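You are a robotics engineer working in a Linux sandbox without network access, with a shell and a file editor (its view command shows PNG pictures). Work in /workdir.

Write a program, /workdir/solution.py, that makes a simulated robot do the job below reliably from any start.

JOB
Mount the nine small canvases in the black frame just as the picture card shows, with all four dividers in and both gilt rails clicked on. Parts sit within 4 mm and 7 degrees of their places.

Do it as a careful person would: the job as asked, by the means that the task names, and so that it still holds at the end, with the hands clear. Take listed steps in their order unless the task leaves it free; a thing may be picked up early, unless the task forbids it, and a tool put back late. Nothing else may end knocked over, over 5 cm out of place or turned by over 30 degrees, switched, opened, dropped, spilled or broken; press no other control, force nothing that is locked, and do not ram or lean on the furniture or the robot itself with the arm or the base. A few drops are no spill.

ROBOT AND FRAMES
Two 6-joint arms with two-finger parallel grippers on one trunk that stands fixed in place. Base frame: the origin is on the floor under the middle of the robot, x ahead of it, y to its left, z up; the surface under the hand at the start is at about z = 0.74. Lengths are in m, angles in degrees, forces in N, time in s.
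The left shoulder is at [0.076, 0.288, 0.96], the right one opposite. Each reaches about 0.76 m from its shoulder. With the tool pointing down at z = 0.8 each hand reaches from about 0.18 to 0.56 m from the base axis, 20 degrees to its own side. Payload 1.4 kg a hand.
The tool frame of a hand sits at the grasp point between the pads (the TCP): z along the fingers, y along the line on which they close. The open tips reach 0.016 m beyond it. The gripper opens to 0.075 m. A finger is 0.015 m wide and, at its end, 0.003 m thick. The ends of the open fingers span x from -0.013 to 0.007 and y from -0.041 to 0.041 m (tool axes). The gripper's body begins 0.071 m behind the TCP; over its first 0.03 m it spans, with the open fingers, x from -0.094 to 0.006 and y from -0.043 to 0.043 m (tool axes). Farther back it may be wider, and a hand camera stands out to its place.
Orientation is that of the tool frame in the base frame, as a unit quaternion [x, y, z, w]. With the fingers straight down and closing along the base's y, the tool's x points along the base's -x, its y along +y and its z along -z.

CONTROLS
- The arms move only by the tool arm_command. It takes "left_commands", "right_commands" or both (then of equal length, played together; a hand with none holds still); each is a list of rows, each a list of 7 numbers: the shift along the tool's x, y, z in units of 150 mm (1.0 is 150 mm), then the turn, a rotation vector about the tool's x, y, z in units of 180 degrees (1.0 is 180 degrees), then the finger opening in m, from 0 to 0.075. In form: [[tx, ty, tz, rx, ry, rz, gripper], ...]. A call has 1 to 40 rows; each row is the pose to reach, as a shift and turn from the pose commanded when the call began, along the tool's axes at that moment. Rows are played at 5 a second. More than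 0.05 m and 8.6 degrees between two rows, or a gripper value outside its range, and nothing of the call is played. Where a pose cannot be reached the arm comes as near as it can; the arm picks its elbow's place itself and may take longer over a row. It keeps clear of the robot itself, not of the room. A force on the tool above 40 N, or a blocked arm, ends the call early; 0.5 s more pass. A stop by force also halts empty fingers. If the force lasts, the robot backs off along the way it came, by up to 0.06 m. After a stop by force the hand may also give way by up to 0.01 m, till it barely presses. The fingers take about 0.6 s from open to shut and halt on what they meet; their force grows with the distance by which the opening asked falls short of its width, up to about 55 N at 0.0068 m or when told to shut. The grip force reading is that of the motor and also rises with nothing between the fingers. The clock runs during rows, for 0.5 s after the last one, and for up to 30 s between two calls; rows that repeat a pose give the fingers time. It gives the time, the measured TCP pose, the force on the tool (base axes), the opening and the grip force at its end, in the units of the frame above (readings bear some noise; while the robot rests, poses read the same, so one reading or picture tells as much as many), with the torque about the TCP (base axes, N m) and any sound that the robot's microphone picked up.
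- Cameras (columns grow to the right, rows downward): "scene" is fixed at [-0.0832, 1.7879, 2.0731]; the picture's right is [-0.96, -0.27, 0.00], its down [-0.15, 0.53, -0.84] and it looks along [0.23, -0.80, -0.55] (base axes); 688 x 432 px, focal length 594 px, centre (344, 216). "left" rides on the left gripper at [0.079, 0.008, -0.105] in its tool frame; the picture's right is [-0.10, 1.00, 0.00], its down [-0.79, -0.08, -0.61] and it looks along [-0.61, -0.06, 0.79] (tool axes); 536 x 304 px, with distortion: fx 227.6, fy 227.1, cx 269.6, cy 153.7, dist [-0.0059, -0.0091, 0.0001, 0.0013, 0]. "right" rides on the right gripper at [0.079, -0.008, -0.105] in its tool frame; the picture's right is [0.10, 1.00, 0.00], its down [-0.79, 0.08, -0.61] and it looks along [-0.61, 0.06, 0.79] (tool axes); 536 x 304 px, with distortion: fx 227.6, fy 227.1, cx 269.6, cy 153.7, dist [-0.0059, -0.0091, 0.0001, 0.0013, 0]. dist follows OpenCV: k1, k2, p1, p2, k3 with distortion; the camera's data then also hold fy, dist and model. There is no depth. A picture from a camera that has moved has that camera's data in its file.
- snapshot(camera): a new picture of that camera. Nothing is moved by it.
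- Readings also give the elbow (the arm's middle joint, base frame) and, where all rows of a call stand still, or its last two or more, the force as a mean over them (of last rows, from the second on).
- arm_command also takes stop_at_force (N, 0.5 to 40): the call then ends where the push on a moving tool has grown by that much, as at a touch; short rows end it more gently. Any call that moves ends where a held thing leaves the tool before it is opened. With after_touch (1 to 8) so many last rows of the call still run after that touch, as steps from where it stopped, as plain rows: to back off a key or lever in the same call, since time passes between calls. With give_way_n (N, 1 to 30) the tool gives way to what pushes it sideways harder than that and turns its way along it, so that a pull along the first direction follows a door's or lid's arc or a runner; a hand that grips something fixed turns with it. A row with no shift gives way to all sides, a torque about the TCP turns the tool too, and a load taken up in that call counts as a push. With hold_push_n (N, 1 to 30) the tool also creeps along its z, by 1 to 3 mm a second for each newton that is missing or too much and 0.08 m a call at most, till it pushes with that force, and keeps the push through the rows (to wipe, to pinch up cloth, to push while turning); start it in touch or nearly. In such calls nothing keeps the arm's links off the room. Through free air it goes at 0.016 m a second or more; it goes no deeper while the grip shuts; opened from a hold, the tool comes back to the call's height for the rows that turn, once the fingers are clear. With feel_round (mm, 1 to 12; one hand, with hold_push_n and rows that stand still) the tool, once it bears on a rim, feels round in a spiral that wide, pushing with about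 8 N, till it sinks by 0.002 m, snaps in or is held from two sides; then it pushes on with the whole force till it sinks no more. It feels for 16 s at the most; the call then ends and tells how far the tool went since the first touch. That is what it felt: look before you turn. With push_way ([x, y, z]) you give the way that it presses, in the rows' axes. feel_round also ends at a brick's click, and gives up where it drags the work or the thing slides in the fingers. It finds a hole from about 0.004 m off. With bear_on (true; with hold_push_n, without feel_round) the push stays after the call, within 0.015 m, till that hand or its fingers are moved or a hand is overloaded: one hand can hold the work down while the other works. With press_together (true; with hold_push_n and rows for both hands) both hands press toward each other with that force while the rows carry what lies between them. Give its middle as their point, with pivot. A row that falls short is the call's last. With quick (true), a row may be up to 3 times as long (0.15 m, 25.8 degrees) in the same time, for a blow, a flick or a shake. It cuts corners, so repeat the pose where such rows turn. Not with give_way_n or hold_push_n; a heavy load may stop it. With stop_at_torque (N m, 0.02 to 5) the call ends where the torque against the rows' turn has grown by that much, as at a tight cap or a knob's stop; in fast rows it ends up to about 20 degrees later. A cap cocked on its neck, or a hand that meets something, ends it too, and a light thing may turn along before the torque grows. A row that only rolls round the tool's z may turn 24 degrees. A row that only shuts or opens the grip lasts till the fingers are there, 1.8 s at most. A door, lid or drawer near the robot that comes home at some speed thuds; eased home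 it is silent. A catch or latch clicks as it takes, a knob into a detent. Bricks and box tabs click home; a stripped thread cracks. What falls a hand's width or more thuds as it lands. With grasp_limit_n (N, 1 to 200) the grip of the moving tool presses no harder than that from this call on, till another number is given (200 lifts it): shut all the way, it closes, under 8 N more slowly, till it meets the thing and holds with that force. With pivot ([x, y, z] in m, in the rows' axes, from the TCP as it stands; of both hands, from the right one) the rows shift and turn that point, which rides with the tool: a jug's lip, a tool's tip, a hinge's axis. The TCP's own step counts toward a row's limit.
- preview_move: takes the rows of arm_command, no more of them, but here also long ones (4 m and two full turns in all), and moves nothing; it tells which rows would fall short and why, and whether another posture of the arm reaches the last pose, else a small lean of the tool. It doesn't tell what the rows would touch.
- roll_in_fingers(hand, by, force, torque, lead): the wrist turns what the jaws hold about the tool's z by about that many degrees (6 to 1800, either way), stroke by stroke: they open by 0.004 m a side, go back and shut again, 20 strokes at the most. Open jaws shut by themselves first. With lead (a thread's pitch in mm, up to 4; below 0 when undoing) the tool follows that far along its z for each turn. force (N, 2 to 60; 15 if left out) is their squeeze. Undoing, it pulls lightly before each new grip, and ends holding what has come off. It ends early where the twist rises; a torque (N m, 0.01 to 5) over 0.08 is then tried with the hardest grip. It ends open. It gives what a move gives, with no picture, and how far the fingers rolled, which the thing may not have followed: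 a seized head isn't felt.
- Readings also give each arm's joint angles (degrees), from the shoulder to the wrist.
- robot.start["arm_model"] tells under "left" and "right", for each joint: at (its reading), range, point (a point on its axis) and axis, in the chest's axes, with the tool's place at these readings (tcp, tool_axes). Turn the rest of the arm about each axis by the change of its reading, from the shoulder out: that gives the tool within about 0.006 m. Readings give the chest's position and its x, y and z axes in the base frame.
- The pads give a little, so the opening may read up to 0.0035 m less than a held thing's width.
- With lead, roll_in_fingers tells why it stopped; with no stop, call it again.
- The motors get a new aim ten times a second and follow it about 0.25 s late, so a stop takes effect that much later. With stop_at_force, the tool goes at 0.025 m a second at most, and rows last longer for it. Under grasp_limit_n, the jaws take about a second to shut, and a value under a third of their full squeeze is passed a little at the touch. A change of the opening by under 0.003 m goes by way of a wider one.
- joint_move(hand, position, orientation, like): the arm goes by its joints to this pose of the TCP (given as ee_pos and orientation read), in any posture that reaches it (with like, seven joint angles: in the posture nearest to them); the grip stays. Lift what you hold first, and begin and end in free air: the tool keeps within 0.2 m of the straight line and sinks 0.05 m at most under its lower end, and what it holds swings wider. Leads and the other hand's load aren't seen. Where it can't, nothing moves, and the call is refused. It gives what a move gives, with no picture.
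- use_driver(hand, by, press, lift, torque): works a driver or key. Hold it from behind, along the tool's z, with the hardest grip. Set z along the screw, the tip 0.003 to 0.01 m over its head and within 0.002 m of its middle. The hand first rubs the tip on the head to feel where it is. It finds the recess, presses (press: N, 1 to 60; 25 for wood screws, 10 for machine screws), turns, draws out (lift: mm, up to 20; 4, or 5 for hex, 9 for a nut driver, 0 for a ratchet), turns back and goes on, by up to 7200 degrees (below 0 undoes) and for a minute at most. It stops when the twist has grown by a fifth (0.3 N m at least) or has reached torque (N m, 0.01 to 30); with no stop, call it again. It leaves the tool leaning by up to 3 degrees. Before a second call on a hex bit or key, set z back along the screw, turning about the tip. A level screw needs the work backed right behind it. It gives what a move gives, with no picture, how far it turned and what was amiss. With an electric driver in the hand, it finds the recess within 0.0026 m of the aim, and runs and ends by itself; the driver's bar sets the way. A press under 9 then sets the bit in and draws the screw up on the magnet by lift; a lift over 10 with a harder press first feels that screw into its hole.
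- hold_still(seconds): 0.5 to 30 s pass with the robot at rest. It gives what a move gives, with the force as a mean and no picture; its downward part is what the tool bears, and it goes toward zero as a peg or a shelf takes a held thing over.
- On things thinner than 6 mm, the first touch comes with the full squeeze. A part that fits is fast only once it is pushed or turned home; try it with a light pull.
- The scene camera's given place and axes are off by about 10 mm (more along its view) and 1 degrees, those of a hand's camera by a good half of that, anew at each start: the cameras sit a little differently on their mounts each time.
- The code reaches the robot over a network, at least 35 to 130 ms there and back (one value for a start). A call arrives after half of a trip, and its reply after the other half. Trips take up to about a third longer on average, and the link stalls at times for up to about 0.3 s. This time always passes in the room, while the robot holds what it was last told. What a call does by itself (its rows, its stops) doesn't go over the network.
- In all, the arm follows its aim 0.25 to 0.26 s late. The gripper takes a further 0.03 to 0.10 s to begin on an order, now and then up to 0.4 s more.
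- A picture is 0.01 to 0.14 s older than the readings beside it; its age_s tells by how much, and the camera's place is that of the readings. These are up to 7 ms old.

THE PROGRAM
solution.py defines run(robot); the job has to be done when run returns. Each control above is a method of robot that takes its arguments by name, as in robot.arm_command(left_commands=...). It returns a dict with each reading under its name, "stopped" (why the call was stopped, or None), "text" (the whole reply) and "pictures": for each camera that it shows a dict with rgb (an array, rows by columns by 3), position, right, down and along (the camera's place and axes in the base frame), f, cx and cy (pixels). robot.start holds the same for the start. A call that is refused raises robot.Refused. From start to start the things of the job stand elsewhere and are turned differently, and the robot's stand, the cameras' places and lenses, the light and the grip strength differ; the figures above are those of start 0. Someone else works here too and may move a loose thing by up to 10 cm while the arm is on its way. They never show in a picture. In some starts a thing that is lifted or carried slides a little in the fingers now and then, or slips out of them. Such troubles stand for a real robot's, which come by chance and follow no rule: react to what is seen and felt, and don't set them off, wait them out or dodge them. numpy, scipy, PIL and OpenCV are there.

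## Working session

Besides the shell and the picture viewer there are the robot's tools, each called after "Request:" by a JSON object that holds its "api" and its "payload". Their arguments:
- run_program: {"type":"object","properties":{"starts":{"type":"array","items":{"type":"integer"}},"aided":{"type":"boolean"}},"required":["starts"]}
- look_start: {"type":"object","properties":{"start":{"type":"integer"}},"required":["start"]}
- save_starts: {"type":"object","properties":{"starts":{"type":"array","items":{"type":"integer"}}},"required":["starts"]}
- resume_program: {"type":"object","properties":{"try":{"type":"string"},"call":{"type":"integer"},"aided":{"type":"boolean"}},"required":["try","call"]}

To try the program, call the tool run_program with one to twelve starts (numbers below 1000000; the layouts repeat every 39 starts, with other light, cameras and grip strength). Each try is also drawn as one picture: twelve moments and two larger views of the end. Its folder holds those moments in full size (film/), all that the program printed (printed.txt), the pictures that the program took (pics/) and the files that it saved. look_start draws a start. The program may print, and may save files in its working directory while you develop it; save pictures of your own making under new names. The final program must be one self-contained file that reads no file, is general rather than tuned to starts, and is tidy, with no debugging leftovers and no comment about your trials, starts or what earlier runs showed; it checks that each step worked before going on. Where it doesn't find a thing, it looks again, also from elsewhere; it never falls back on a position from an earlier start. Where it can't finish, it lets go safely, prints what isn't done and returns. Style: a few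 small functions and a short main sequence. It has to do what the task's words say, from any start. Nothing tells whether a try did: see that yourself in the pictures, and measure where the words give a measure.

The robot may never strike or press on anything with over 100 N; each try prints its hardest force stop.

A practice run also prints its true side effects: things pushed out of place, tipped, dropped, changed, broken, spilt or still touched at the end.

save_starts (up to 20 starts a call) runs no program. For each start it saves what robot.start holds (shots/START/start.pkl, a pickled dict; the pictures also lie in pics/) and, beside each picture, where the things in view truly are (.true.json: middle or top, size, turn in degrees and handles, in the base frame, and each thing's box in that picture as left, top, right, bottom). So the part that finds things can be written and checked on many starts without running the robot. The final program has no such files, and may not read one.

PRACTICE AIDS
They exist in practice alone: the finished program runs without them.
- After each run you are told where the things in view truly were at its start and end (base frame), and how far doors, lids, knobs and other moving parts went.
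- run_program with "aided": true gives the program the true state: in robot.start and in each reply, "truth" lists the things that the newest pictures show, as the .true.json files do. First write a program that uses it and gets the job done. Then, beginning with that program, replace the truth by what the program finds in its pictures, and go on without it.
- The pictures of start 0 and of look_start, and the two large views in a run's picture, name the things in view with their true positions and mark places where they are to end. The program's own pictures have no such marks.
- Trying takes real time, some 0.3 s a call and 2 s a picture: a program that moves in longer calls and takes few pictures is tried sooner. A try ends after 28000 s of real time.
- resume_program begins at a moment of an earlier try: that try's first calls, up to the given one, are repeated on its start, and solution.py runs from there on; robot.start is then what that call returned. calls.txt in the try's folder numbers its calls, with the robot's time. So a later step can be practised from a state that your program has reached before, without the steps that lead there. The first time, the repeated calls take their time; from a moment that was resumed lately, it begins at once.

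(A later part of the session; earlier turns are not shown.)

Request:
{"api": "run_program", "payload": {"starts": [120,111,110,113,125,128,134,135,123,130,107,136], "aided": false}}

```text
start 120: the program ran to its end; ended at 825 s after 371 calls; force stops 1, the hardest at 40 N; side effects: none; picture: runs/039_start120/film.png
truly, at the start (base frame, m): floater frame middle [0.538, -0.135, 0.751], turned -90.0 degrees; short divider middle [0.518, 0.161, 0.757], turned -96.0 degrees; long divider middle [0.513, 0.117, 0.757], turned -96.0 degrees; short divider middle [0.509, 0.073, 0.757], turned -96.0 degrees; long divider middle [0.505, 0.029, 0.757], turned -96.0 degrees; moon canvas middle [0.542, -0.386, 0.751], turned 94.0 degrees; cloud canvas middle [0.448, -0.37, 0.751], turned -33.0 degrees; bird canvas middle [0.395, -0.524, 0.751], turned 69.0 degrees; mountain canvas middle [0.718, -0.571, 0.751], turned -134.0 degrees; sun canvas middle [0.503, -0.494, 0.751], turned -105.0 degrees; barn canvas middle [0.56, -0.309, 0.751], turned 125.0 degrees; lake canvas middle [0.602, -0.47, 0.751], turned -1.0 degrees; tree canvas middle [0.752, -0.354, 0.751], turned -67.0 degrees; field canvas middle [0.795, -0.458, 0.751], turned -36.0 degrees; gilt rail middle [0.476, 0.223, 0.747], turned -96.0 degrees; gilt rail middle [0.509, 0.341, 0.747], turned -104.0 degrees
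truly, at the end (base frame, m): floater frame middle [0.412, -0.139, 0.751], turned -91.0 degrees; short divider middle [0.413, -0.106, 0.751], turned -91.0 degrees; long divider middle [0.512, 0.117, 0.757], turned -95.0 degrees; short divider middle [0.478, -0.002, 0.747], turned -90.0 degrees; long divider middle [0.504, 0.03, 0.757], turned -95.0 degrees; moon canvas middle [0.542, -0.386, 0.751], turned 94.0 degrees; cloud canvas middle [0.448, -0.37, 0.751], turned -33.0 degrees; bird canvas middle [0.395, -0.524, 0.751], turned 69.0 degrees; mountain canvas middle [0.718, -0.571, 0.751], turned -134.0 degrees; sun canvas middle [0.503, -0.494, 0.751], turned -105.0 degrees; barn canvas middle [0.56, -0.309, 0.751], turned 125.0 degrees; lake canvas middle [0.602, -0.47, 0.751], turned -1.0 degrees; tree canvas middle [0.752, -0.354, 0.751], turned -67.0 degrees; field canvas middle [0.795, -0.458, 0.751], turned -36.0 degrees; gilt rail middle [0.476, 0.223, 0.747], turned -96.0 degrees; gilt rail middle [0.509, 0.341, 0.747], turned -104.0 degrees
A step is taken again: the left arm is stopped: stopped in row 8 (left hand): the held thing left the tool; the commanded pose is now the measured one
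A step is taken again: the fingers missed the grey divider
A step is taken again: the fingers missed the grey divider
A step is taken again: the left arm is stopped: stopped in row 1 (left hand): the force on the tool passed its limit at 40 N (the readings are from after the stop); the commanded pose is now the measured one
Stopped: a grey divider is not found
Not mounted: white divider, grey divider, white divider, moon canvas, cloud canvas, bird canvas, mountain canvas, sun canvas, barn canvas, lake canvas, tree canvas, field canvas, gilt rail, gilt rail. Rails clicked on: 0.

start 111: the program ran to its end; ended at 1332 s after 575 calls; force stops 0; side effects: none; picture: runs/039_start111/film.png
truly, at the start (base frame, m): floater frame middle [0.462, 0.02, 0.751], turned -92.0 degrees; short divider middle [0.438, 0.316, 0.757], turned -90.0 degrees; long divider middle [0.438, 0.272, 0.757], turned -90.0 degrees; short divider middle [0.438, 0.228, 0.757], turned -90.0 degrees; long divider middle [0.438, 0.184, 0.757], turned -90.0 degrees; moon canvas middle [0.53, -0.25, 0.751], turned -65.0 degrees; cloud canvas middle [0.256, -0.316, 0.751], turned -106.0 degrees; bird canvas middle [0.397, -0.274, 0.751], turned -11.0 degrees; mountain canvas middle [0.455, -0.166, 0.751], turned 156.0 degrees; sun canvas middle [0.479, -0.386, 0.751], turned 59.0 degrees; barn canvas middle [0.366, -0.181, 0.751], turned 164.0 degrees; lake canvas middle [0.354, -0.404, 0.751], turned -66.0 degrees; tree canvas middle [0.569, -0.166, 0.751], turned -93.0 degrees; field canvas middle [0.686, -0.301, 0.751], turned 5.0 degrees; gilt rail middle [0.393, 0.371, 0.747], turned -86.0 degrees; gilt rail middle [0.502, 0.481, 0.747], turned 60.0 degrees
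truly, at the end (base frame, m): floater frame middle [0.387, 0.002, 0.751], turned -92.0 degrees; long divider middle [0.42, 0.001, 0.751], turned 178.0 degrees; short divider middle [0.388, 0.035, 0.751], turned -91.0 degrees; long divider middle [0.354, 0.003, 0.751], turned 178.0 degrees; moon canvas middle [0.455, 0.065, 0.757], turned -90.0 degrees; cloud canvas middle [0.453, -0.001, 0.757], turned -92.0 degrees; bird canvas middle [0.451, -0.065, 0.757], turned -91.0 degrees; mountain canvas middle [0.388, 0.068, 0.757], turned -92.0 degrees; sun canvas middle [0.386, 0.002, 0.757], turned -92.0 degrees; barn canvas middle [0.384, -0.064, 0.757], turned -91.0 degrees; lake canvas middle [0.322, 0.068, 0.757], turned -92.0 degrees; tree canvas middle [0.321, 0.004, 0.757], turned -92.0 degrees; field canvas middle [0.318, -0.06, 0.757], turned -92.0 degrees; gilt rail middle [0.39, 0.11, 0.763], turned -92.0 degrees; gilt rail middle [0.384, -0.106, 0.763], turned 88.0 degrees; rimmed roller middle [0.41, -0.56, 0.767], turned -90.0 degrees
All parts are mounted, and both rails are clicked on.

start 110: the program ran to its end; ended at 1258 s after 547 calls; force stops 0; side effects: none; picture: runs/039_start110/film.png
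truly, at the start (base frame, m): floater frame middle [0.442, 0.016, 0.751], turned -88.0 degrees; short divider middle [0.455, 0.317, 0.757], turned -97.0 degrees; long divider middle [0.45, 0.273, 0.757], turned -97.0 degrees; short divider middle [0.444, 0.229, 0.757], turned -97.0 degrees; long divider middle [0.438, 0.186, 0.757], turned -97.0 degrees; moon canvas middle [0.336, -0.158, 0.751], turned -93.0 degrees; cloud canvas middle [0.353, -0.394, 0.751], turned -152.0 degrees; bird canvas middle [0.432, -0.178, 0.751], turned 14.0 degrees; mountain canvas middle [0.576, -0.271, 0.751], turned 0.0 degrees; sun canvas middle [0.252, -0.163, 0.751], turned -106.0 degrees; barn canvas middle [0.425, -0.275, 0.751], turned 39.0 degrees; lake canvas middle [0.614, -0.44, 0.751], turned -54.0 degrees; tree canvas middle [0.345, -0.273, 0.751], turned 79.0 degrees; field canvas middle [0.539, -0.189, 0.751], turned 150.0 degrees; gilt rail middle [0.438, 0.37, 0.747], turned -90.0 degrees; gilt rail middle [0.478, 0.446, 0.747], turned -104.0 degrees
truly, at the end (base frame, m): floater frame middle [0.383, 0.017, 0.751], turned -88.0 degrees; short divider middle [0.384, -0.015, 0.751], turned -88.0 degrees; long divider middle [0.416, 0.019, 0.751], turned -178.0 degrees; short divider middle [0.382, 0.05, 0.751], turned -88.0 degrees; long divider middle [0.35, 0.016, 0.751], turned -178.0 degrees; moon canvas middle [0.447, 0.086, 0.757], turned -89.0 degrees; cloud canvas middle [0.449, 0.019, 0.757], turned -87.0 degrees; bird canvas middle [0.45, -0.047, 0.757], turned -88.0 degrees; mountain canvas middle [0.382, 0.082, 0.757], turned -88.0 degrees; sun canvas middle [0.383, 0.017, 0.757], turned -88.0 degrees; barn canvas middle [0.386, -0.049, 0.757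], turned -88.0 degrees; lake canvas middle [0.314, 0.08, 0.757], turned -88.0 degrees; tree canvas middle [0.318, 0.015, 0.757], turned -88.0 degrees; field canvas middle [0.318, -0.049, 0.757], turned -88.0 degrees; gilt rail middle [0.38, 0.125, 0.763], turned -88.0 degrees; gilt rail middle [0.387, -0.091, 0.763], turned -88.0 degrees
All parts are mounted, and both rails are clicked on.

start 113: the program ran to its end; ended at 1378 s after 581 calls; force stops 0; side effects: none; picture: runs/039_start113/film.png
truly, at the start (base frame, m): floater frame middle [0.538, -0.035, 0.751], turned -90.0 degrees; short divider middle [0.512, 0.301, 0.757], turned -89.0 degrees; long divider middle [0.513, 0.257, 0.757], turned -89.0 degrees; short divider middle [0.514, 0.213, 0.757], turned -89.0 degrees; long divider middle [0.515, 0.169, 0.757], turned -89.0 degrees; moon canvas middle [0.7, -0.314, 0.751], turned 31.0 degrees; cloud canvas middle [0.452, -0.208, 0.751], turned 0.0 degrees; bird canvas middle [0.365, -0.043, 0.751], turned -52.0 degrees; mountain canvas middle [0.481, -0.491, 0.751], turned 96.0 degrees; sun canvas middle [0.476, -0.359, 0.751], turned -164.0 degrees; barn canvas middle [0.396, -0.337, 0.751], turned 86.0 degrees; lake canvas middle [0.59, -0.425, 0.751], turned 144.0 degrees; tree canvas middle [0.751, -0.212, 0.751], turned -109.0 degrees; field canvas middle [0.553, -0.216, 0.751], turned 144.0 degrees; gilt rail middle [0.493, 0.413, 0.747], turned 88.0 degrees; gilt rail middle [0.547, 0.368, 0.747], turned -92.0 degrees
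truly, at the end (base frame, m): floater frame middle [0.405, -0.009, 0.751], turned -89.0 degrees; short divider middle [0.406, -0.042, 0.751], turned -89.0 degrees; long divider middle [0.438, -0.009, 0.751], turned -179.0 degrees; short divider middle [0.405, 0.023, 0.751], turned -89.0 degrees; long divider middle [0.372, -0.01, 0.751], turned -179.0 degrees; moon canvas middle [0.469, 0.059, 0.757], turned -89.0 degrees; cloud canvas middle [0.47, -0.009, 0.757], turned -88.0 degrees; bird canvas middle [0.472, -0.075, 0.757], turned -88.0 degrees; mountain canvas middle [0.403, 0.055, 0.757], turned -89.0 degrees; sun canvas middle [0.404, -0.01, 0.757], turned -89.0 degrees; barn canvas middle [0.406, -0.076, 0.757], turned -89.0 degrees; lake canvas middle [0.337, 0.054, 0.757], turned -89.0 degrees; tree canvas middle [0.338, -0.011, 0.757], turned -89.0 degrees; field canvas middle [0.339, -0.075, 0.757], turned -89.0 degrees; gilt rail middle [0.407, -0.117, 0.763], turned 91.0 degrees; gilt rail middle [0.404, 0.099, 0.763], turned -89.0 degrees
All parts are mounted, and both rails are clicked on.

start 125: the program ran to its end; ended at 1299 s after 554 calls; force stops 0; side effects: none; picture: runs/039_start125/film.png
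truly, at the start (base frame, m): floater frame middle [0.392, 0.069, 0.751], turned -86.0 degrees; short divider middle [0.438, 0.366, 0.757], turned -90.0 degrees; long divider middle [0.438, 0.322, 0.757], turned -90.0 degrees; short divider middle [0.438, 0.278, 0.757], turned -90.0 degrees; long divider middle [0.438, 0.234, 0.757], turned -90.0 degrees; moon canvas middle [0.607, -0.253, 0.751], turned -135.0 degrees; cloud canvas middle [0.402, -0.229, 0.751], turned 14.0 degrees; bird canvas middle [0.371, -0.114, 0.751], turned -70.0 degrees; mountain canvas middle [0.51, -0.27, 0.751], turned -12.0 degrees; sun canvas middle [0.364, -0.312, 0.751], turned 113.0 degrees; barn canvas middle [0.271, -0.162, 0.751], turned -56.0 degrees; lake canvas middle [0.596, -0.099, 0.751], turned 161.0 degrees; tree canvas middle [0.453, -0.103, 0.751], turned -179.0 degrees; field canvas middle [0.551, -0.37, 0.751], turned -114.0 degrees; gilt rail middle [0.426, 0.434, 0.747], turned -90.0 degrees; gilt rail middle [0.434, 0.516, 0.747], turned -114.0 degrees
truly, at the end (base frame, m): floater frame middle [0.387, 0.072, 0.751], turned -87.0 degrees; short divider middle [0.389, 0.04, 0.751], turned -87.0 degrees; long divider middle [0.419, 0.074, 0.751], turned -177.0 degrees; short divider middle [0.385, 0.105, 0.751], turned -87.0 degrees; long divider middle [0.354, 0.071, 0.751], turned -177.0 degrees; moon canvas middle [0.449, 0.143, 0.757], turned -87.0 degrees; cloud canvas middle [0.452, 0.076, 0.757], turned -86.0 degrees; bird canvas middle [0.455, 0.011, 0.757], turned -87.0 degrees; mountain canvas middle [0.383, 0.139, 0.757], turned -87.0 degrees; sun canvas middle [0.386, 0.072, 0.757], turned -87.0 degrees; barn canvas middle [0.39, 0.006, 0.757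], turned -86.0 degrees; lake canvas middle [0.317, 0.133, 0.757], turned -87.0 degrees; tree canvas middle [0.32, 0.068, 0.757], turned -87.0 degrees; field canvas middle [0.324, 0.004, 0.757], turned -86.0 degrees; gilt rail middle [0.38, 0.18, 0.763], turned -87.0 degrees; gilt rail middle [0.393, -0.035, 0.763], turned -87.0 degrees
All parts are mounted, and both rails are clicked on.

start 128: the program ran to its end; ended at 1368 s after 572 calls; force stops 0; side effects: none; picture: runs/039_start128/film.png
truly, at the start (base frame, m): floater frame middle [0.438, 0.015, 0.751], turned -90.0 degrees; short divider middle [0.447, 0.309, 0.757], turned -93.0 degrees; long divider middle [0.445, 0.265, 0.757], turned -93.0 degrees; short divider middle [0.443, 0.221, 0.757], turned -93.0 degrees; long divider middle [0.441, 0.177, 0.757], turned -93.0 degrees; moon canvas middle [0.517, -0.295, 0.751], turned 144.0 degrees; cloud canvas middle [0.374, -0.306, 0.751], turned -20.0 degrees; bird canvas middle [0.261, -0.01, 0.751], turned 101.0 degrees; mountain canvas middle [0.494, -0.414, 0.751], turned 161.0 degrees; sun canvas middle [0.265, -0.295, 0.751], turned 19.0 degrees; barn canvas middle [0.399, -0.179, 0.751], turned 109.0 degrees; lake canvas middle [0.637, -0.338, 0.751], turned -133.0 degrees; tree canvas middle [0.541, -0.186, 0.751], turned 5.0 degrees; field canvas middle [0.305, -0.158, 0.751], turned -48.0 degrees; gilt rail middle [0.393, 0.378, 0.747], turned -89.0 degrees; gilt rail middle [0.523, 0.428, 0.747], turned 87.0 degrees
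truly, at the end (base frame, m): floater frame middle [0.383, 0.015, 0.751], turned -89.0 degrees; short divider middle [0.383, -0.017, 0.751], turned -89.0 degrees; long divider middle [0.415, 0.016, 0.751], turned -179.0 degrees; short divider middle [0.382, 0.048, 0.751], turned -89.0 degrees; long divider middle [0.35, 0.015, 0.751], turned -179.0 degrees; moon canvas middle [0.446, 0.082, 0.757], turned -89.0 degrees; cloud canvas middle [0.448, 0.016, 0.757], turned -89.0 degrees; bird canvas middle [0.449, -0.049, 0.757], turned -89.0 degrees; mountain canvas middle [0.381, 0.081, 0.757], turned -89.0 degrees; sun canvas middle [0.383, 0.015, 0.757], turned -89.0 degrees; barn canvas middle [0.384, -0.051, 0.757], turned -89.0 degrees; lake canvas middle [0.315, 0.078, 0.757], turned -89.0 degrees; tree canvas middle [0.316, 0.013, 0.757], turned -89.0 degrees; field canvas middle [0.318, -0.051, 0.757], turned -88.0 degrees; gilt rail middle [0.381, 0.123, 0.763], turned -89.0 degrees; gilt rail middle [0.385, -0.093, 0.763], turned 91.0 degrees
All parts are mounted, and both rails are clicked on.

start 134: the program ran to its end; ended at 1328 s after 561 calls; force stops 0; side effects: none; picture: runs/039_start134/film.png
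truly, at the start (base frame, m): floater frame middle [0.438, -0.085, 0.751], turned -90.0 degrees; short divider middle [0.356, 0.217, 0.757], turned -94.0 degrees; long divider middle [0.353, 0.173, 0.757], turned -94.0 degrees; short divider middle [0.35, 0.129, 0.757], turned -94.0 degrees; long divider middle [0.346, 0.085, 0.757], turned -94.0 degrees; moon canvas middle [0.659, -0.441, 0.751], turned -75.0 degrees; cloud canvas middle [0.62, -0.302, 0.751], turned 137.0 degrees; bird canvas middle [0.314, -0.455, 0.751], turned -24.0 degrees; mountain canvas middle [0.42, -0.369, 0.751], turned -65.0 degrees; sun canvas middle [0.332, -0.26, 0.751], turned -81.0 degrees; barn canvas middle [0.576, -0.416, 0.751], turned 136.0 degrees; lake canvas middle [0.421, -0.458, 0.751], turned 125.0 degrees; tree canvas middle [0.467, -0.267, 0.751], turned 73.0 degrees; field canvas middle [0.282, -0.342, 0.751], turned -122.0 degrees; gilt rail middle [0.445, 0.291, 0.747], turned -89.0 degrees; gilt rail middle [0.405, 0.391, 0.747], turned 105.0 degrees
truly, at the end (base frame, m): floater frame middle [0.392, -0.082, 0.751], turned -89.0 degrees; short divider middle [0.393, -0.114, 0.751], turned -89.0 degrees; long divider middle [0.425, -0.081, 0.751], turned -179.0 degrees; short divider middle [0.391, -0.049, 0.751], turned -89.0 degrees; long divider middle [0.359, -0.082, 0.751], turned 1.0 degrees; moon canvas middle [0.456, -0.015, 0.757], turned -88.0 degrees; cloud canvas middle [0.457, -0.08, 0.757], turned -89.0 degrees; bird canvas middle [0.459, -0.147, 0.757], turned -88.0 degrees; mountain canvas middle [0.391, -0.016, 0.757], turned -88.0 degrees; sun canvas middle [0.393, -0.082, 0.757], turned -89.0 degrees; barn canvas middle [0.393, -0.148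, 0.757], turned -90.0 degrees; lake canvas middle [0.324, -0.019, 0.757], turned -89.0 degrees; tree canvas middle [0.326, -0.083, 0.757], turned -88.0 degrees; field canvas middle [0.327, -0.147, 0.757], turned -89.0 degrees; gilt rail middle [0.394, -0.19, 0.763], turned 91.0 degrees; gilt rail middle [0.39, 0.026, 0.763], turned 91.0 degrees
All parts are mounted, and both rails are clicked on.

start 135: the program ran to its end; ended at 1688 s after 708 calls; force stops 0; side effects: none; picture: runs/039_start135/film.png
truly, at the start (base frame, m): floater frame middle [0.338, -0.042, 0.751], turned -90.0 degrees; short divider middle [0.46, 0.254, 0.757], turned -90.0 degrees; long divider middle [0.459, 0.21, 0.757], turned -90.0 degrees; short divider middle [0.459, 0.166, 0.757], turned -90.0 degrees; long divider middle [0.459, 0.122, 0.757], turned -90.0 degrees; moon canvas middle [0.459, -0.337, 0.751], turned 73.0 degrees; cloud canvas middle [0.388, -0.471, 0.751], turned -70.0 degrees; bird canvas middle [0.42, -0.239, 0.751], turned -79.0 degrees; mountain canvas middle [0.625, -0.356, 0.751], turned -30.0 degrees; sun canvas middle [0.536, -0.252, 0.751], turned 59.0 degrees; barn canvas middle [0.326, -0.267, 0.751], turned 138.0 degrees; lake canvas middle [0.302, -0.478, 0.751], turned 19.0 degrees; tree canvas middle [0.532, 0.032, 0.751], turned 89.0 degrees; field canvas middle [0.386, -0.387, 0.751], turned -90.0 degrees; gilt rail middle [0.455, 0.336, 0.747], turned -76.0 degrees; gilt rail middle [0.314, 0.432, 0.747], turned 85.0 degrees
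truly, at the end (base frame, m): floater frame middle [0.365, -0.032, 0.751], turned -91.0 degrees; short divider middle [0.364, -0.064, 0.751], turned -91.0 degrees; long divider middle [0.332, -0.031, 0.751], turned 179.0 degrees; short divider middle [0.366, 0.001, 0.751], turned -91.0 degrees; long divider middle [0.398, -0.033, 0.751], turned 179.0 degrees; moon canvas middle [0.432, 0.032, 0.757], turned -91.0 degrees; cloud canvas middle [0.43, -0.034, 0.757], turned -91.0 degrees; bird canvas middle [0.429, -0.099, 0.757], turned -91.0 degrees; mountain canvas middle [0.366, 0.034, 0.757], turned -91.0 degrees; sun canvas middle [0.366, -0.031, 0.757], turned -91.0 degrees; barn canvas middle [0.363, -0.098, 0.757], turned -91.0 degrees; lake canvas middle [0.301, 0.034, 0.757], turned -91.0 degrees; tree canvas middle [0.298, -0.03, 0.757], turned -91.0 degrees; field canvas middle [0.297, -0.095, 0.757], turned -90.0 degrees; gilt rail middle [0.367, 0.076, 0.763], turned -91.0 degrees; gilt rail middle [0.363, -0.14, 0.763], turned -91.0 degrees
A step is taken again: the left arm is stopped: stopped in row 13 (left hand): the held thing left the tool; the commanded pose is now the measured one
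All parts are mounted, and both rails are clicked on.

start 123: the program ran to its end; ended at 1256 s after 546 calls; force stops 0; side effects: none; picture: runs/039_start123/film.png
truly, at the start (base frame, m): floater frame middle [0.476, -0.047, 0.751], turned 171.0 degrees; short divider middle [0.37, 0.342, 0.757], turned -89.0 degrees; long divider middle [0.371, 0.298, 0.757], turned -89.0 degrees; short divider middle [0.372, 0.254, 0.757], turned -89.0 degrees; long divider middle [0.373, 0.21, 0.757], turned -89.0 degrees; moon canvas middle [0.278, -0.015, 0.751], turned -92.0 degrees; cloud canvas middle [0.426, -0.383, 0.751], turned -83.0 degrees; bird canvas middle [0.5, -0.392, 0.751], turned -87.0 degrees; mountain canvas middle [0.579, -0.267, 0.751], turned -136.0 degrees; sun canvas middle [0.325, -0.398, 0.751], turned 172.0 degrees; barn canvas middle [0.374, -0.287, 0.751], turned 141.0 degrees; lake canvas middle [0.59, -0.383, 0.751], turned -82.0 degrees; tree canvas middle [0.29, -0.301, 0.751], turned 172.0 degrees; field canvas middle [0.271, -0.176, 0.751], turned -139.0 degrees; gilt rail middle [0.441, 0.137, 0.747], turned 97.0 degrees; gilt rail middle [0.615, 0.444, 0.747], turned -39.0 degrees
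truly, at the end (base frame, m): floater frame middle [0.383, -0.032, 0.751], turned 170.0 degrees; short divider middle [0.416, -0.039, 0.751], turned 170.0 degrees; long divider middle [0.378, -0.065, 0.751], turned -100.0 degrees; short divider middle [0.352, -0.027, 0.751], turned 170.0 degrees; long divider middle [0.389, 0.0, 0.751], turned -100.0 degrees; moon canvas middle [0.435, -0.109, 0.757], turned 170.0 degrees; cloud canvas middle [0.372, -0.097, 0.757], turned 170.0 degrees; bird canvas middle [0.306, -0.086, 0.757], turned 170.0 degrees; mountain canvas middle [0.447, -0.044, 0.757], turned 170.0 degrees; sun canvas middle [0.383, -0.033, 0.757], turned 170.0 degrees; barn canvas middle [0.319, -0.021, 0.757], turned 170.0 degrees; lake canvas middle [0.459, 0.019, 0.757], turned 170.0 degrees; tree canvas middle [0.395, 0.033, 0.757], turned 169.0 degrees; field canvas middle [0.332, 0.044, 0.757], turned 170.0 degrees; gilt rail middle [0.49, -0.052, 0.763], turned 170.0 degrees; gilt rail middle [0.277, -0.013, 0.763], turned 170.0 degrees
All parts are mounted, and both rails are clicked on.

start 130: the program ran to its end; ended at 1608 s after 677 calls; force stops 0; side effects: none; picture: runs/039_start130/film.png
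truly, at the start (base frame, m): floater frame middle [0.445, 0.026, 0.751], turned 91.0 degrees; short divider middle [0.438, 0.316, 0.757], turned -90.0 degrees; long divider middle [0.438, 0.272, 0.757], turned -90.0 degrees; short divider middle [0.438, 0.228, 0.757], turned -90.0 degrees; long divider middle [0.438, 0.184, 0.757], turned -90.0 degrees; moon canvas middle [0.641, -0.292, 0.751], turned -114.0 degrees; cloud canvas middle [0.606, -0.43, 0.751], turned 108.0 degrees; bird canvas middle [0.429, -0.164, 0.751], turned 109.0 degrees; mountain canvas middle [0.327, -0.347, 0.751], turned -75.0 degrees; sun canvas middle [0.303, -0.157, 0.751], turned -89.0 degrees; barn canvas middle [0.46, -0.412, 0.751], turned 103.0 degrees; lake canvas middle [0.553, -0.218, 0.751], turned -149.0 degrees; tree canvas middle [0.256, -0.262, 0.751], turned -74.0 degrees; field canvas middle [0.451, -0.313, 0.751], turned 22.0 degrees; gilt rail middle [0.597, 0.381, 0.747], turned 81.0 degrees; gilt rail middle [0.435, 0.468, 0.747], turned -111.0 degrees
truly, at the end (base frame, m): floater frame middle [0.39, 0.01, 0.751], turned 92.0 degrees; short divider middle [0.391, -0.022, 0.751], turned -88.0 degrees; long divider middle [0.422, 0.012, 0.751], turned -178.0 degrees; short divider middle [0.388, 0.043, 0.751], turned -88.0 degrees; long divider middle [0.356, 0.009, 0.751], turned -178.0 degrees; moon canvas middle [0.325, -0.056, 0.757], turned 92.0 degrees; cloud canvas middle [0.323, 0.008, 0.757], turned 92.0 degrees; bird canvas middle [0.32, 0.073, 0.757], turned 92.0 degrees; mountain canvas middle [0.391, -0.055, 0.757], turned 92.0 degrees; sun canvas middle [0.388, 0.011, 0.757], turned 92.0 degrees; barn canvas middle [0.387, 0.076, 0.757],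 turned 93.0 degrees; lake canvas middle [0.457, -0.053, 0.757], turned 93.0 degrees; tree canvas middle [0.455, 0.012, 0.757], turned 92.0 degrees; field canvas middle [0.453, 0.08, 0.757], turned 92.0 degrees; gilt rail middle [0.393, -0.098, 0.763], turned 92.0 degrees; gilt rail middle [0.386, 0.118, 0.763], turned -88.0 degrees
All parts are mounted, and both rails are clicked on.

start 107: the program ran to its end; ended at 1694 s after 694 calls; force stops 0; side effects: none; picture: runs/039_start107/film.png
truly, at the start (base frame, m): floater frame middle [0.503, -0.15, 0.751], turned 88.0 degrees; short divider middle [0.458, 0.173, 0.757], turned -91.0 degrees; long divider middle [0.457, 0.129, 0.757], turned -91.0 degrees; short divider middle [0.456, 0.085, 0.757], turned -91.0 degrees; long divider middle [0.455, 0.041, 0.757], turned -91.0 degrees; moon canvas middle [0.593, -0.346, 0.751], turned -63.0 degrees; cloud canvas middle [0.5, -0.535, 0.751], turned -159.0 degrees; bird canvas middle [0.505, -0.322, 0.751], turned 93.0 degrees; mountain canvas middle [0.651, -0.485, 0.751], turned -163.0 degrees; sun canvas middle [0.545, -0.427, 0.751], turned 96.0 degrees; barn canvas middle [0.371, -0.466, 0.751], turned -125.0 degrees; lake canvas middle [0.399, -0.579, 0.751], turned -166.0 degrees; tree canvas middle [0.427, -0.383, 0.751], turned -77.0 degrees; field canvas middle [0.32, -0.249, 0.751], turned -10.0 degrees; gilt rail middle [0.488, 0.22, 0.747], turned -90.0 degrees; gilt rail middle [0.435, 0.32, 0.747], turned 50.0 degrees
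truly, at the end (base frame, m): floater frame middle [0.394, -0.121, 0.751], turned 90.0 degrees; short divider middle [0.393, -0.153, 0.751], turned 90.0 degrees; long divider middle [0.427, -0.121, 0.751], turned 180.0 degrees; short divider middle [0.394, -0.088, 0.751], turned -90.0 degrees; long divider middle [0.36, -0.121, 0.751], turned 180.0 degrees; moon canvas middle [0.327, -0.185, 0.757], turned 90.0 degrees; cloud canvas middle [0.328, -0.121, 0.757], turned 89.0 degrees; bird canvas middle [0.327, -0.056, 0.757], turned 90.0 degrees; mountain canvas middle [0.393, -0.188, 0.757], turned 90.0 degrees; sun canvas middle [0.393, -0.121, 0.757], turned 90.0 degrees; barn canvas middle [0.394, -0.054, 0.757], turned 90.0 degrees; lake canvas middle [0.459, -0.188, 0.757], turned 90.0 degrees; tree canvas middle [0.459, -0.121, 0.757], turned 90.0 degrees; field canvas middle [0.459, -0.056, 0.757], turned 90.0 degrees; gilt rail middle [0.394, -0.013, 0.763], turned -91.0 degrees; gilt rail middle [0.393, -0.229, 0.763], turned 90.0 degrees
A step is taken again: the right arm is stopped: stopped in row 5 (right hand): the held thing left the tool; the commanded pose is now the measured one
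All parts are mounted, and both rails are clicked on.

start 136: the program ran to its end; ended at 1236 s after 531 calls; force stops 0; side effects: none; picture: runs/039_start136/film.png
truly, at the start (base frame, m): floater frame middle [0.457, 0.074, 0.751], turned -90.0 degrees; short divider middle [0.438, 0.366, 0.757], turned -90.0 degrees; long divider middle [0.438, 0.322, 0.757], turned -90.0 degrees; short divider middle [0.438, 0.278, 0.757], turned -90.0 degrees; long divider middle [0.438, 0.234, 0.757], turned -90.0 degrees; moon canvas middle [0.509, -0.135, 0.751], turned 162.0 degrees; cloud canvas middle [0.36, -0.374, 0.751], turned 100.0 degrees; bird canvas middle [0.29, -0.052, 0.751], turned 94.0 degrees; mountain canvas middle [0.691, -0.237, 0.751], turned -96.0 degrees; sun canvas middle [0.385, -0.126, 0.751], turned 176.0 degrees; barn canvas middle [0.48, -0.318, 0.751], turned -20.0 degrees; lake canvas middle [0.269, -0.186, 0.751], turned 0.0 degrees; tree canvas middle [0.512, -0.232, 0.751], turned -113.0 degrees; field canvas middle [0.367, -0.285, 0.751], turned -111.0 degrees; gilt rail middle [0.368, 0.424, 0.747], turned 88.0 degrees; gilt rail middle [0.388, 0.535, 0.747], turned -65.0 degrees
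truly, at the end (base frame, m): floater frame middle [0.389, 0.039, 0.751], turned -92.0 degrees; short divider middle [0.388, 0.007, 0.751], turned -92.0 degrees; long divider middle [0.421, 0.039, 0.751], turned 178.0 degrees; short divider middle [0.39, 0.072, 0.751], turned -92.0 degrees; long divider middle [0.355, 0.041, 0.751], turned 178.0 degrees; moon canvas middle [0.455, 0.104, 0.757], turned -92.0 degrees; cloud canvas middle [0.453, 0.038, 0.757], turned -92.0 degrees; bird canvas middle [0.451, -0.028, 0.757], turned -92.0 degrees; mountain canvas middle [0.389, 0.106, 0.757], turned -92.0 degrees; sun canvas middle [0.387, 0.039, 0.757], turned -92.0 degrees; barn canvas middle [0.385, -0.027, 0.757], turned -92.0 degrees; lake canvas middle [0.324, 0.106, 0.757], turned -92.0 degrees; tree canvas middle [0.322, 0.042, 0.757], turned -92.0 degrees; field canvas middle [0.32, -0.023, 0.757], turned -91.0 degrees; gilt rail middle [0.392, 0.147, 0.763], turned 88.0 degrees; gilt rail middle [0.385, -0.069, 0.763], turned -92.0 degrees
All parts are mounted, and both rails are clicked on.
```

```bash
cd /workdir && cat lg.sh && grep -v "^  seen\|CHECKPOINT" runs/039_start120/log.txt | cut -c1-220 | tail -90; cat pv.py
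```

```text
#!/bin/bash
# condensed log
grep -v "frame 0.[6-9]\|frame 1.0\|held [01].[06-9]\|  seen \|line up\|settle\|CHECKP\|  gap \|loose [01].[07-9]\| at [01].[04-9]" runs/$1/log.txt | cut -c1-${2:-150}
    frame 0.79 [ 0.26 -0.03 -0.05  0.03 -0.02 -0.03]
    held 0.86 [-0.14 -0.2  -0.12 -0.    0.08 -0.14]  n 71
   line up 2 [ 0.68 -0.63  0.51  0.1  -0.17 -0.24]
      settle [-0.14 -1.54 -0.19 -0.13 -0.16 -0.04]
      settle [-0.13  0.69 -0.4  -0.14 -0.02  0.18]
      settle [-0.45 -0.13 -0.31  0.02 -0.04 -0.14]
      settle [-0.43  1.4  -0.67  0.09  0.32  0.17]
    frame 0.81 [-0.66  0.94 -0.02  0.06 -0.04  0.07]
    held 0.87 [ 0.03 -0.01 -0.07  0.    0.02 -0.01]  n 72
   line up 3 [ 1.08  1.33 -0.85  0.38 -0.13  0.16]
      settle [ 0.05 -1.85  0.22 -0.09 -0.31 -0.1 ]
      settle [-0.74  1.89 -1.16  0.35  0.17  0.14]
      settle [ 1.05 -0.32  0.2  -0.08 -0.19 -0.11]
      settle [-1.66  0.16 -1.37  0.06  0.26 -0.25]
    frame 0.79 [ 0.17 -1.35 -0.42 -0.08  0.1  -0.04]
   stroke 0 [ 5.59  2.04  2.81 -1.13 -0.27  0.58] []  n 73
    frame 0.79 [ 0.88  2.38 -0.25  0.33  0.57 -0.05]
    frame 0.76 [-0.88 -0.23 -0.42 -0.97 -0.44  0.3 ]
   sits grey divider [0.88 0.87] [1. 0. 0. 0.] apart 0.82 off [ 4.4 -0.   6.7 -1.1 -4.2 -1.4]  n 75
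464 PLAN grey divider 0.0 right side -90 lean 0 [ 415. -106.  749.   91.] [ 335. -380.  740.    1.] False askew
    loose 0.13 [-4.59  0.59  0.09  0.   -0.01  0.32] ends 0.15  n 76
    frame 0.70 [-8.33 -4.45 -0.89  0.89  0.43 -1.34]
  found grey divider [417.23 -94.94 754.15  -0.42  -0.47  93.53] 0.86 askew
  found white divider [527.14  58.76 740.54   0.21  -0.27  84.47] 0.61 
  found white divider [482.45  13.85 738.86  -0.19   0.36  89.71] 0.52 
  found grey divider [485.46  -3.95 739.06   0.    -0.13  90.83] 0.63 askew
512 PLAN grey divider 16.1 left side -90 lean 16 [485.  -4. 739.  91.] [ 299. -119.  756.   -0.] False askew
    loose 0.62 [-3.38 -0.16 -2.3   0.05  0.4  -0.34] ends 0.23  n 84
      settle [ 0.69 -0.42  2.43 -0.24 -0.25  0.02]
      settle [ 2.38 -0.5   1.92 -0.24 -0.25  0.02]
      settle [ 1.19 -1.42  1.87 -0.39 -0.48  0.12]
      settle [ 1.38 -1.82  1.82 -0.34 -0.25 -0.11]
   TEXT left stopped in row 1 (left hand): the force on the tool passed its limit at 40 N (the readings are from after the stop); the commanded pose is now the measured one
    anchor left [0. 0. 0. 0. 0. 0.]
    anchored [-0.21 -0.21 -0.35  0.11 -0.   -0.01]
  TROUBLE the left arm is stopped: stopped in row 1 (left hand): the force on the tool passed its limit at 40 N (the readings are from after the stop); the commanded pose is now the measured one
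    frame 0.54 [-1.3   5.08  3.18 -0.52 -2.2  -0.41]
    frame 0.86 [ 9.58  5.95  1.56 -0.26 -0.54  0.22]
  found white divider [510.83  28.41 751.96  -0.58   0.38  85.66] 0.93 
  found grey divider [ 424.89 -100.35  754.74   -0.37   -0.34   89.35] 0.84 askew
  found white divider [516.62 116.59 751.92   0.09   0.08  85.52] 0.78 
  found grey divider [470.53  -2.35 744.8    0.18  -0.24  90.88] 0.43 
552 PLAN grey divider 0.0 right side -90 lean 0 [ 425. -100.  755.   89.] [ 335. -380.  740.   -0.] False askew
    loose 0.85 [ 7.86 -1.9  -0.29 -0.44 -0.3   1.98] ends 0.03  n 89
      settle [ 0.35  1.91 -5.01 -0.53  0.09  0.38]
      settle [-0.14 -0.13 -0.91 -0.2   0.09 -0.07]
    gap 12.2
    slid 0.29 7.6
    held 0.83 [-7.45 -0.1  -0.07  0.01 -0.09 -0.14]  n 90
      settle [ 0.77  1.51 -2.61 -0.16  0.18  0.29]
      settle [-0.55 -0.03 -1.62 -0.09  0.11  0.29]
      settle [ 0.97 -0.01 -0.1  -0.16  0.03 -0.11]
   set down [-0.34  0.52  2.82  0.54 -0.22  0.22]
601 PLAN grey divider 0.0 right side -90 lean 0 [ 335. -379.  740.    0.] [ 417. -107.  748.   90.] True 
    loose 0.92 [-0.31 -0.73 -0.68 -0.22  0.03 -0.31] ends 0.84  n 91
    dip 1.03 shown 1.00
      settle [ 2.98 -0.04 -1.32 -0.34 -0.15  0.34]
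      settle [ 0.17  1.47 -0.66 -0.01  0.17  0.02]
    at 0.59 [ 2.52 -0.41  0.71  0.12 -0.2  -0.28]  n 92
    gap 12.4
    held 0.86 [ 0.13 -0.26  0.03  0.01 -0.05 -0.38]  n 93
    frame 0.33 [ 3.2  -5.16 -1.77  0.36  0.   -1.17]
    frame 0.85 [-12.86  -4.91  -1.6    0.19   0.5   -0.86]
    held 0.78 [ 0.91 -0.18 -0.    0.    0.01 -0.15]  n 94
   line up 0 [-9.23 -4.93 28.81  0.6  11.04  0.42]
      settle [ 1.75  1.55 -3.05 -0.32 -0.19  0.11]
      settle [-1.66  0.03 -2.61 -0.31  0.26  0.16]
      settle [ 0.56  0.94  0.21 -0.2   0.03  0.14]
      settle [-1.06 -1.2  -1.41  0.02  0.26  0.05]
    frame 0.88 [ 1.01  1.14 -0.23 -0.23  0.06 -0.28]
    held 0.74 [-0.45  0.15 -0.03 -0.05  0.08  0.16]  n 95
   line up 1 [-0.27  2.96 -1.49  0.17  0.09  0.47]
      settle [ 0.29  0.05  0.71  0.02 -0.12  0.13]
    frame 0.88 [-0.38 -0.28  0.08 -0.04 -0.12  0.06]
    held 0.73 [ 0.01  0.05 -0.04 -0.01  0.02  0.02]  n 96
   line up 2 [-0.01 -0.63  0.82 -0.12 -0.13  0.11]
    frame 0.78 [ 2.67 -0.51  0.26 -0.01 -0.01  0.64]
   stroke 0 [ 1.25  0.27 -0.14  0.29 -0.37 -0.26] []  n 97
    frame 0.90 [-0.17  1.45 -0.03 -0.02 -0.09 -0.16]
    frame 0.88 [ 0.36  0.46  0.29  0.21 -0.12  0.19]
   sits grey divider [0.94 0.94] [1. 0. 0. 0.] apart 1.21 off [-0.1 -0.6  0.1  0.1 -0.7 -0.1]  n 99
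662 PLAN grey divider 6.8 right side -90 lean 8 [471.  -2. 745.  91.] [ 414. -164.  746.   89.] True 
    loose 0.56 [  9.42 -10.15  -0.82  -0.02  -0.11  -0.85] ends 0.52  n 100
    dip 0.09 shown 1.00
  WRONG KIND
    frame 0.96 [ 0.67 -0.03 -0.51  0.19  0.18 -0.22]
  found white divider [506.63  38.17 753.56  -0.15  -0.2   84.09] 1.09 
    anchor right [-6.6   3.31  0.82  0.15 -0.12  0.07]
    anchored [-2.12  1.07  0.24  0.15 -0.12  0.07]
END cpu 89 calls 371
exec(open('dev.py').read())
import sys
d=glob.glob('runs/'+sys.argv[1])[0]; V=views(d); K=1.5 if len(sys.argv)<9 else 1
ims=[]
for k in sys.argv[2:]:
    im=cv2.resize(mkview(V[int(k)]).picture['rgb'],None,fx=K,fy=K,interpolation=cv2.INTER_CUBIC); im=(255*(im/255.)**.7).astype(np.uint8)
    cv2.putText(im,k+' '+V[int(k)]['tag'],(4,14),0,.5,(255,255,0)); ims.append(im)
wr('v/a.png',grid(ims,2 if K>1 else 3))
```

View /workdir/runs/039_start120/film.png

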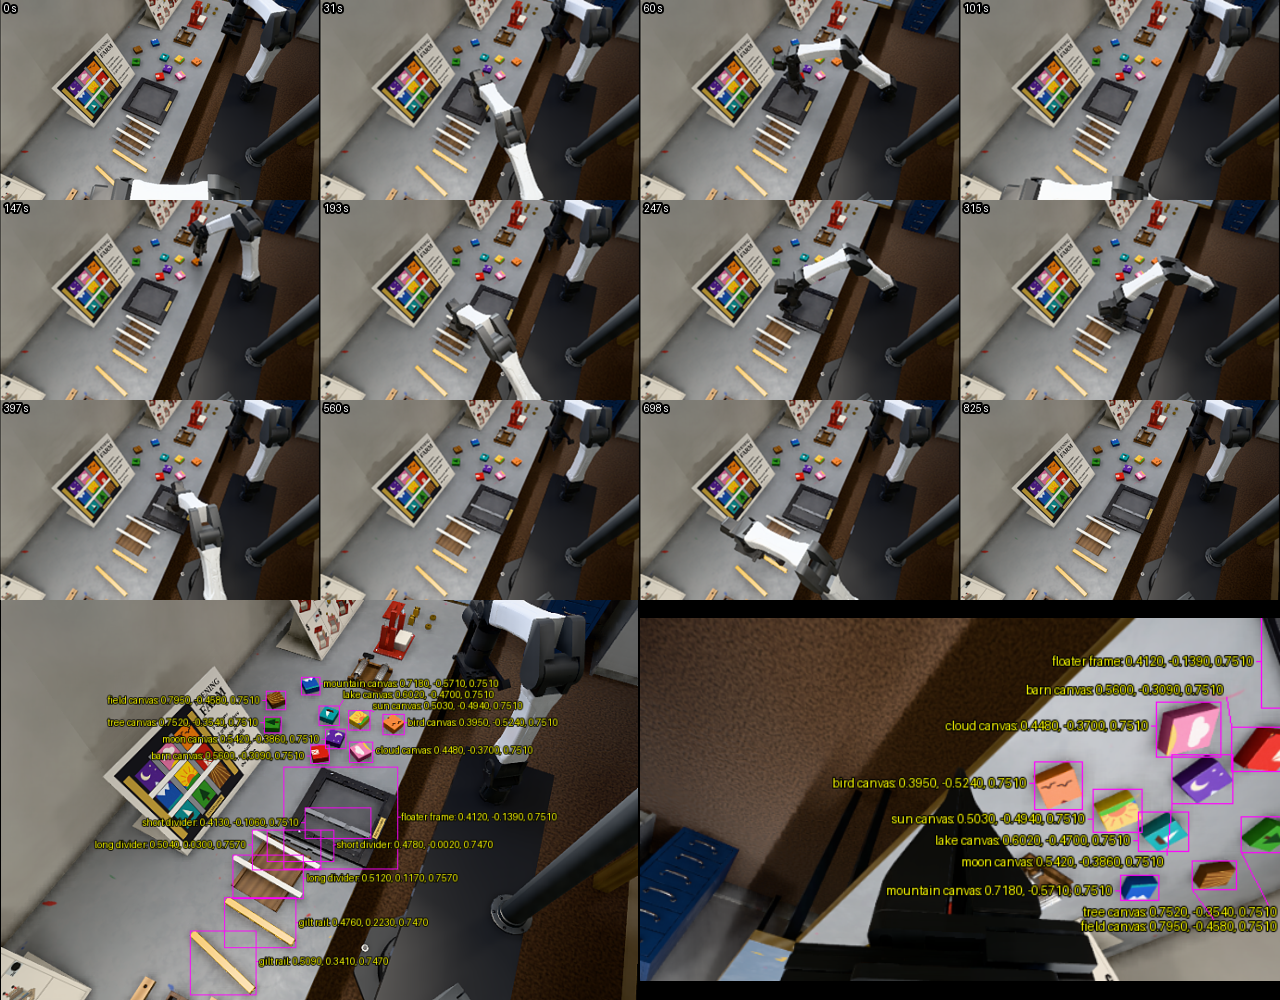

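```bash
cd /workdir && grep -v "settle\|    frame\|line up" runs/039_start120/log.txt | cut -c1-200 | head -90; python3 pv.py 039_start120 84 85 86 87 88 100
```

```text
calibrate left 8 0.98 [ 0.    0.59  0.2  -2.02  2.66  3.52] [ 545.78 -137.4   740.      0.      0.    -89.2 ]
calibrate right 8 0.57 [ 0.    0.03  0.39 -2.34 -0.39  2.05] [ 541.28 -128.32  740.     -0.     -0.    -90.18]
card [0.88 0.92 0.68 0.89 0.85 0.92 0.88 0.86 0.76] [-0.09  0.19  0.04  0.01  0.11 -0.05  0.22 -0.06  0.67]
  rest 0.66 [516.11  97.03 737.71   0.15   0.37 -94.7 ]
  found gilt rail [478.27 223.18 736.06   1.27  -0.47  83.81] 1.00 
  found moon canvas [ 547.05 -383.98  735.73   -0.67   -0.33   93.59] 0.97 
  found cloud canvas [ 450.49 -365.46  738.15    0.45   -0.13  -33.45] 0.97 
  found lake canvas [ 608.06 -470.38  733.96   -0.32   -0.18   -1.03] 0.95 
  found barn canvas [ 563.53 -304.45  737.56   -0.32   -0.19  125.43] 0.94 
  found mountain canvas [ 723.09 -571.33  737.86    0.43   -0.4  -134.94] 0.93 
  found gilt rail [509.56 346.1  739.82   0.08   0.07  76.9 ] 0.90 
  found sun canvas [ 505.64 -491.05  739.24    0.05   -0.05 -104.98] 0.88 
  found tree canvas [ 761.53 -351.64  733.43    0.04    0.15  -67.16] 0.87 
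  found bird canvas [ 395.6  -522.16  739.28   -1.04    1.01   68.65] 0.82 
  found field canvas [ 800.88 -454.93  740.06   -0.34    0.12  -36.27] 0.63 
  seen short divider [521.55 162.74 750.08 -94.7 ]
  seen long divider [517.94 118.89 749.83 -94.7 ]
  seen short divider [514.34  75.04 749.58 -94.7 ]
  seen long divider [510.73  31.19 749.33 -94.7 ]
  seen moon canvas [ 547.05 -383.98  735.73   93.59]
  seen cloud canvas [ 450.49 -365.46  738.15  -33.45]
  seen bird canvas [ 395.6  -522.16  739.28   68.65]
  seen mountain canvas [ 723.09 -571.33  737.86 -134.94]
  seen sun canvas [ 505.64 -491.05  739.24 -104.98]
  seen barn canvas [ 563.53 -304.45  737.56  125.43]
  seen lake canvas [ 608.06 -470.38  733.96   -1.03]
  seen tree canvas [ 761.53 -351.64  733.43  -67.16]
  seen field canvas [ 800.88 -454.93  740.06  -36.27]
  seen gilt rail [478.27 223.18 736.06  83.81]
  seen gilt rail [509.56 346.1  739.82  76.9 ]
  glare 0
DRAW [ 541.28 -128.32  740.     -0.     -0.    -90.18] [ 405.   -128.32  740.     -0.     -0.    -90.18]
   slide 0.0 right [   0.9 -107.    24.9 -180.     0.     0. ]
CHECKPOINT 88 grey divider
173 PLAN grey divider 2.1 left side 90 lean 8 [514.  75. 750. -95.] [410. -96. 746. -90.] True 
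    loose 0.90 [ 3.88 -0.75  0.77  0.36 -0.44 -0.32] ends 0.84  n 40
    dip 0.90 shown 1.00
    at 0.72 [-1.18  0.01 -0.13 -0.1  -0.06 -0.12]  n 41
    gap 12.4
    held 0.72 [ 0.06 -0.14  0.02 -0.01  0.07 -0.04]  n 42
   TEXT left stopped in row 8 (left hand): the held thing left the tool; the commanded pose is now the measured one
    anchor left [0. 0. 0. 0. 0. 0.]
    anchored [-0.37  0.21 -0.98 -0.11  0.12  0.  ]
  TROUBLE the left arm is stopped: stopped in row 8 (left hand): the held thing left the tool; the commanded pose is now the measured one
  found white divider [508.7   27.62 752.56  -0.16  -0.14  84.77] 1.04 
  found white divider [516.57 115.57 752.47  -0.11  -0.16  84.57] 1.01 
  found grey divider [521.55 160.58 751.43   0.05   0.04  84.85] 0.79 
  found grey divider [485.36  -4.58 738.85   0.04  -0.09  90.76] 0.64 
CHECKPOINT 118 grey divider
226 PLAN grey divider 7.1 right side -90 lean 8 [485.  -5. 739.  91.] [ 414. -109.  749.   91.] True 
    loose 0.51 [11.99 -3.55 -1.18  0.12 -0.02 -0.73] ends 0.26  n 51
    dip 0.21 shown 1.00
  WRONG KIND
  found white divider [507.4   36.61 753.84   0.06  -0.    83.83] 0.89 
  found grey divider [518.98 159.76 751.56   0.18   0.09  85.02] 1.00 
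  found grey divider [481.92  -7.36 741.42   0.11  -0.24  90.76] 0.57 askew
CHECKPOINT 130 grey divider
264 PLAN grey divider 14.6 left side -90 lean 8 [482.  -7. 741.  91.] [ 299. -119.  756.    0.] False askew
    loose 0.39 [ 1.74 -0.47  0.62 -0.04 -0.01  1.17] ends 0.27  n 56
    gap 0.0
  TROUBLE the fingers missed the grey divider
  found white divider [518.89 117.06 751.49  -0.07  -0.09  84.95] 0.98 
  found grey divider [521.45 161.46 751.19  -0.14  -0.11  84.8 ] 0.65 
  found grey divider [470.66  -2.23 753.17  -0.1   -0.05  90.77] 0.45 
  found white divider [508.87  30.19 751.48   0.11   0.07  85.23] 0.89 
CHECKPOINT 145 grey divider
290 PLAN grey divider 0.3 right side -90 lean 8 [471.  -2. 753.  91.] [ 414. -111.  748.   91.] True 
    loose 0.41 [ 7.12  6.41 -2.63  0.33 -0.27 -0.92] ends 0.23  n 60
    at 0.31 [-1.23 -1.41 -3.08 -0.37 -0.14 -0.07]  n 61
    at 0.24 [-1.17 -1.   -2.92  0.07 -0.27  0.19]  n 62
    gap 0.0
  TROUBLE the fingers missed the grey divider
  found white divider [507.07  37.17 754.2    0.08   0.05  84.03] 0.87 
  found grey divider [482.31   6.61 744.05  -0.13   0.35  89.89] 0.67 
  found grey divider [518.87 159.67 751.21   0.1    0.01  84.97] 0.98 
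  found white divider [515.72 116.55 751.95  -0.12  -0.13  85.23] 0.91 
CHECKPOINT 170 grey divider
362 PLAN grey divider 1.4 left side -90 lean 16 [519. 160. 751.  85.] [412. -99. 747.  89.] True 
    loose 0.90 [ 0.17 -0.31 -0.58  0.27 -0.04 -0.12] ends 0.85  n 66
    dip 0.87 shown 1.00
    at 0.81 [-2.49  0.43 -0.36 -0.05  0.63  0.47]  n 67
    gap 12.4
    held 0.59 [ 0.29  0.52 -0.02 -0.01 -0.01  0.45]  n 68
    held 0.65 [ 0.15  0.05  0.01  0.01 -0.13  0.01]  n 69
    held 0.83 [ 0.08 -0.39  0.   -0.01 -0.07 -0.39]  n 70
    held 0.86 [-0.14 -0.2  -0.12 -0.    0.08 -0.14]  n 71
    held 0.87 [ 0.03 -0.01 -0.07  0.    0.02 -0.01]  n 72
   stroke 0 [ 5.59  2.04  2.81 -1.13 -0.27  0.58] []  n 73
   sits grey divider [0.88 0.87] [1. 0. 0. 0.] apart 0.82 off [ 4.4 -0.   6.7 -1.1 -4.2 -1.4]  n 75
CHECKPOINT 209 grey divider
```

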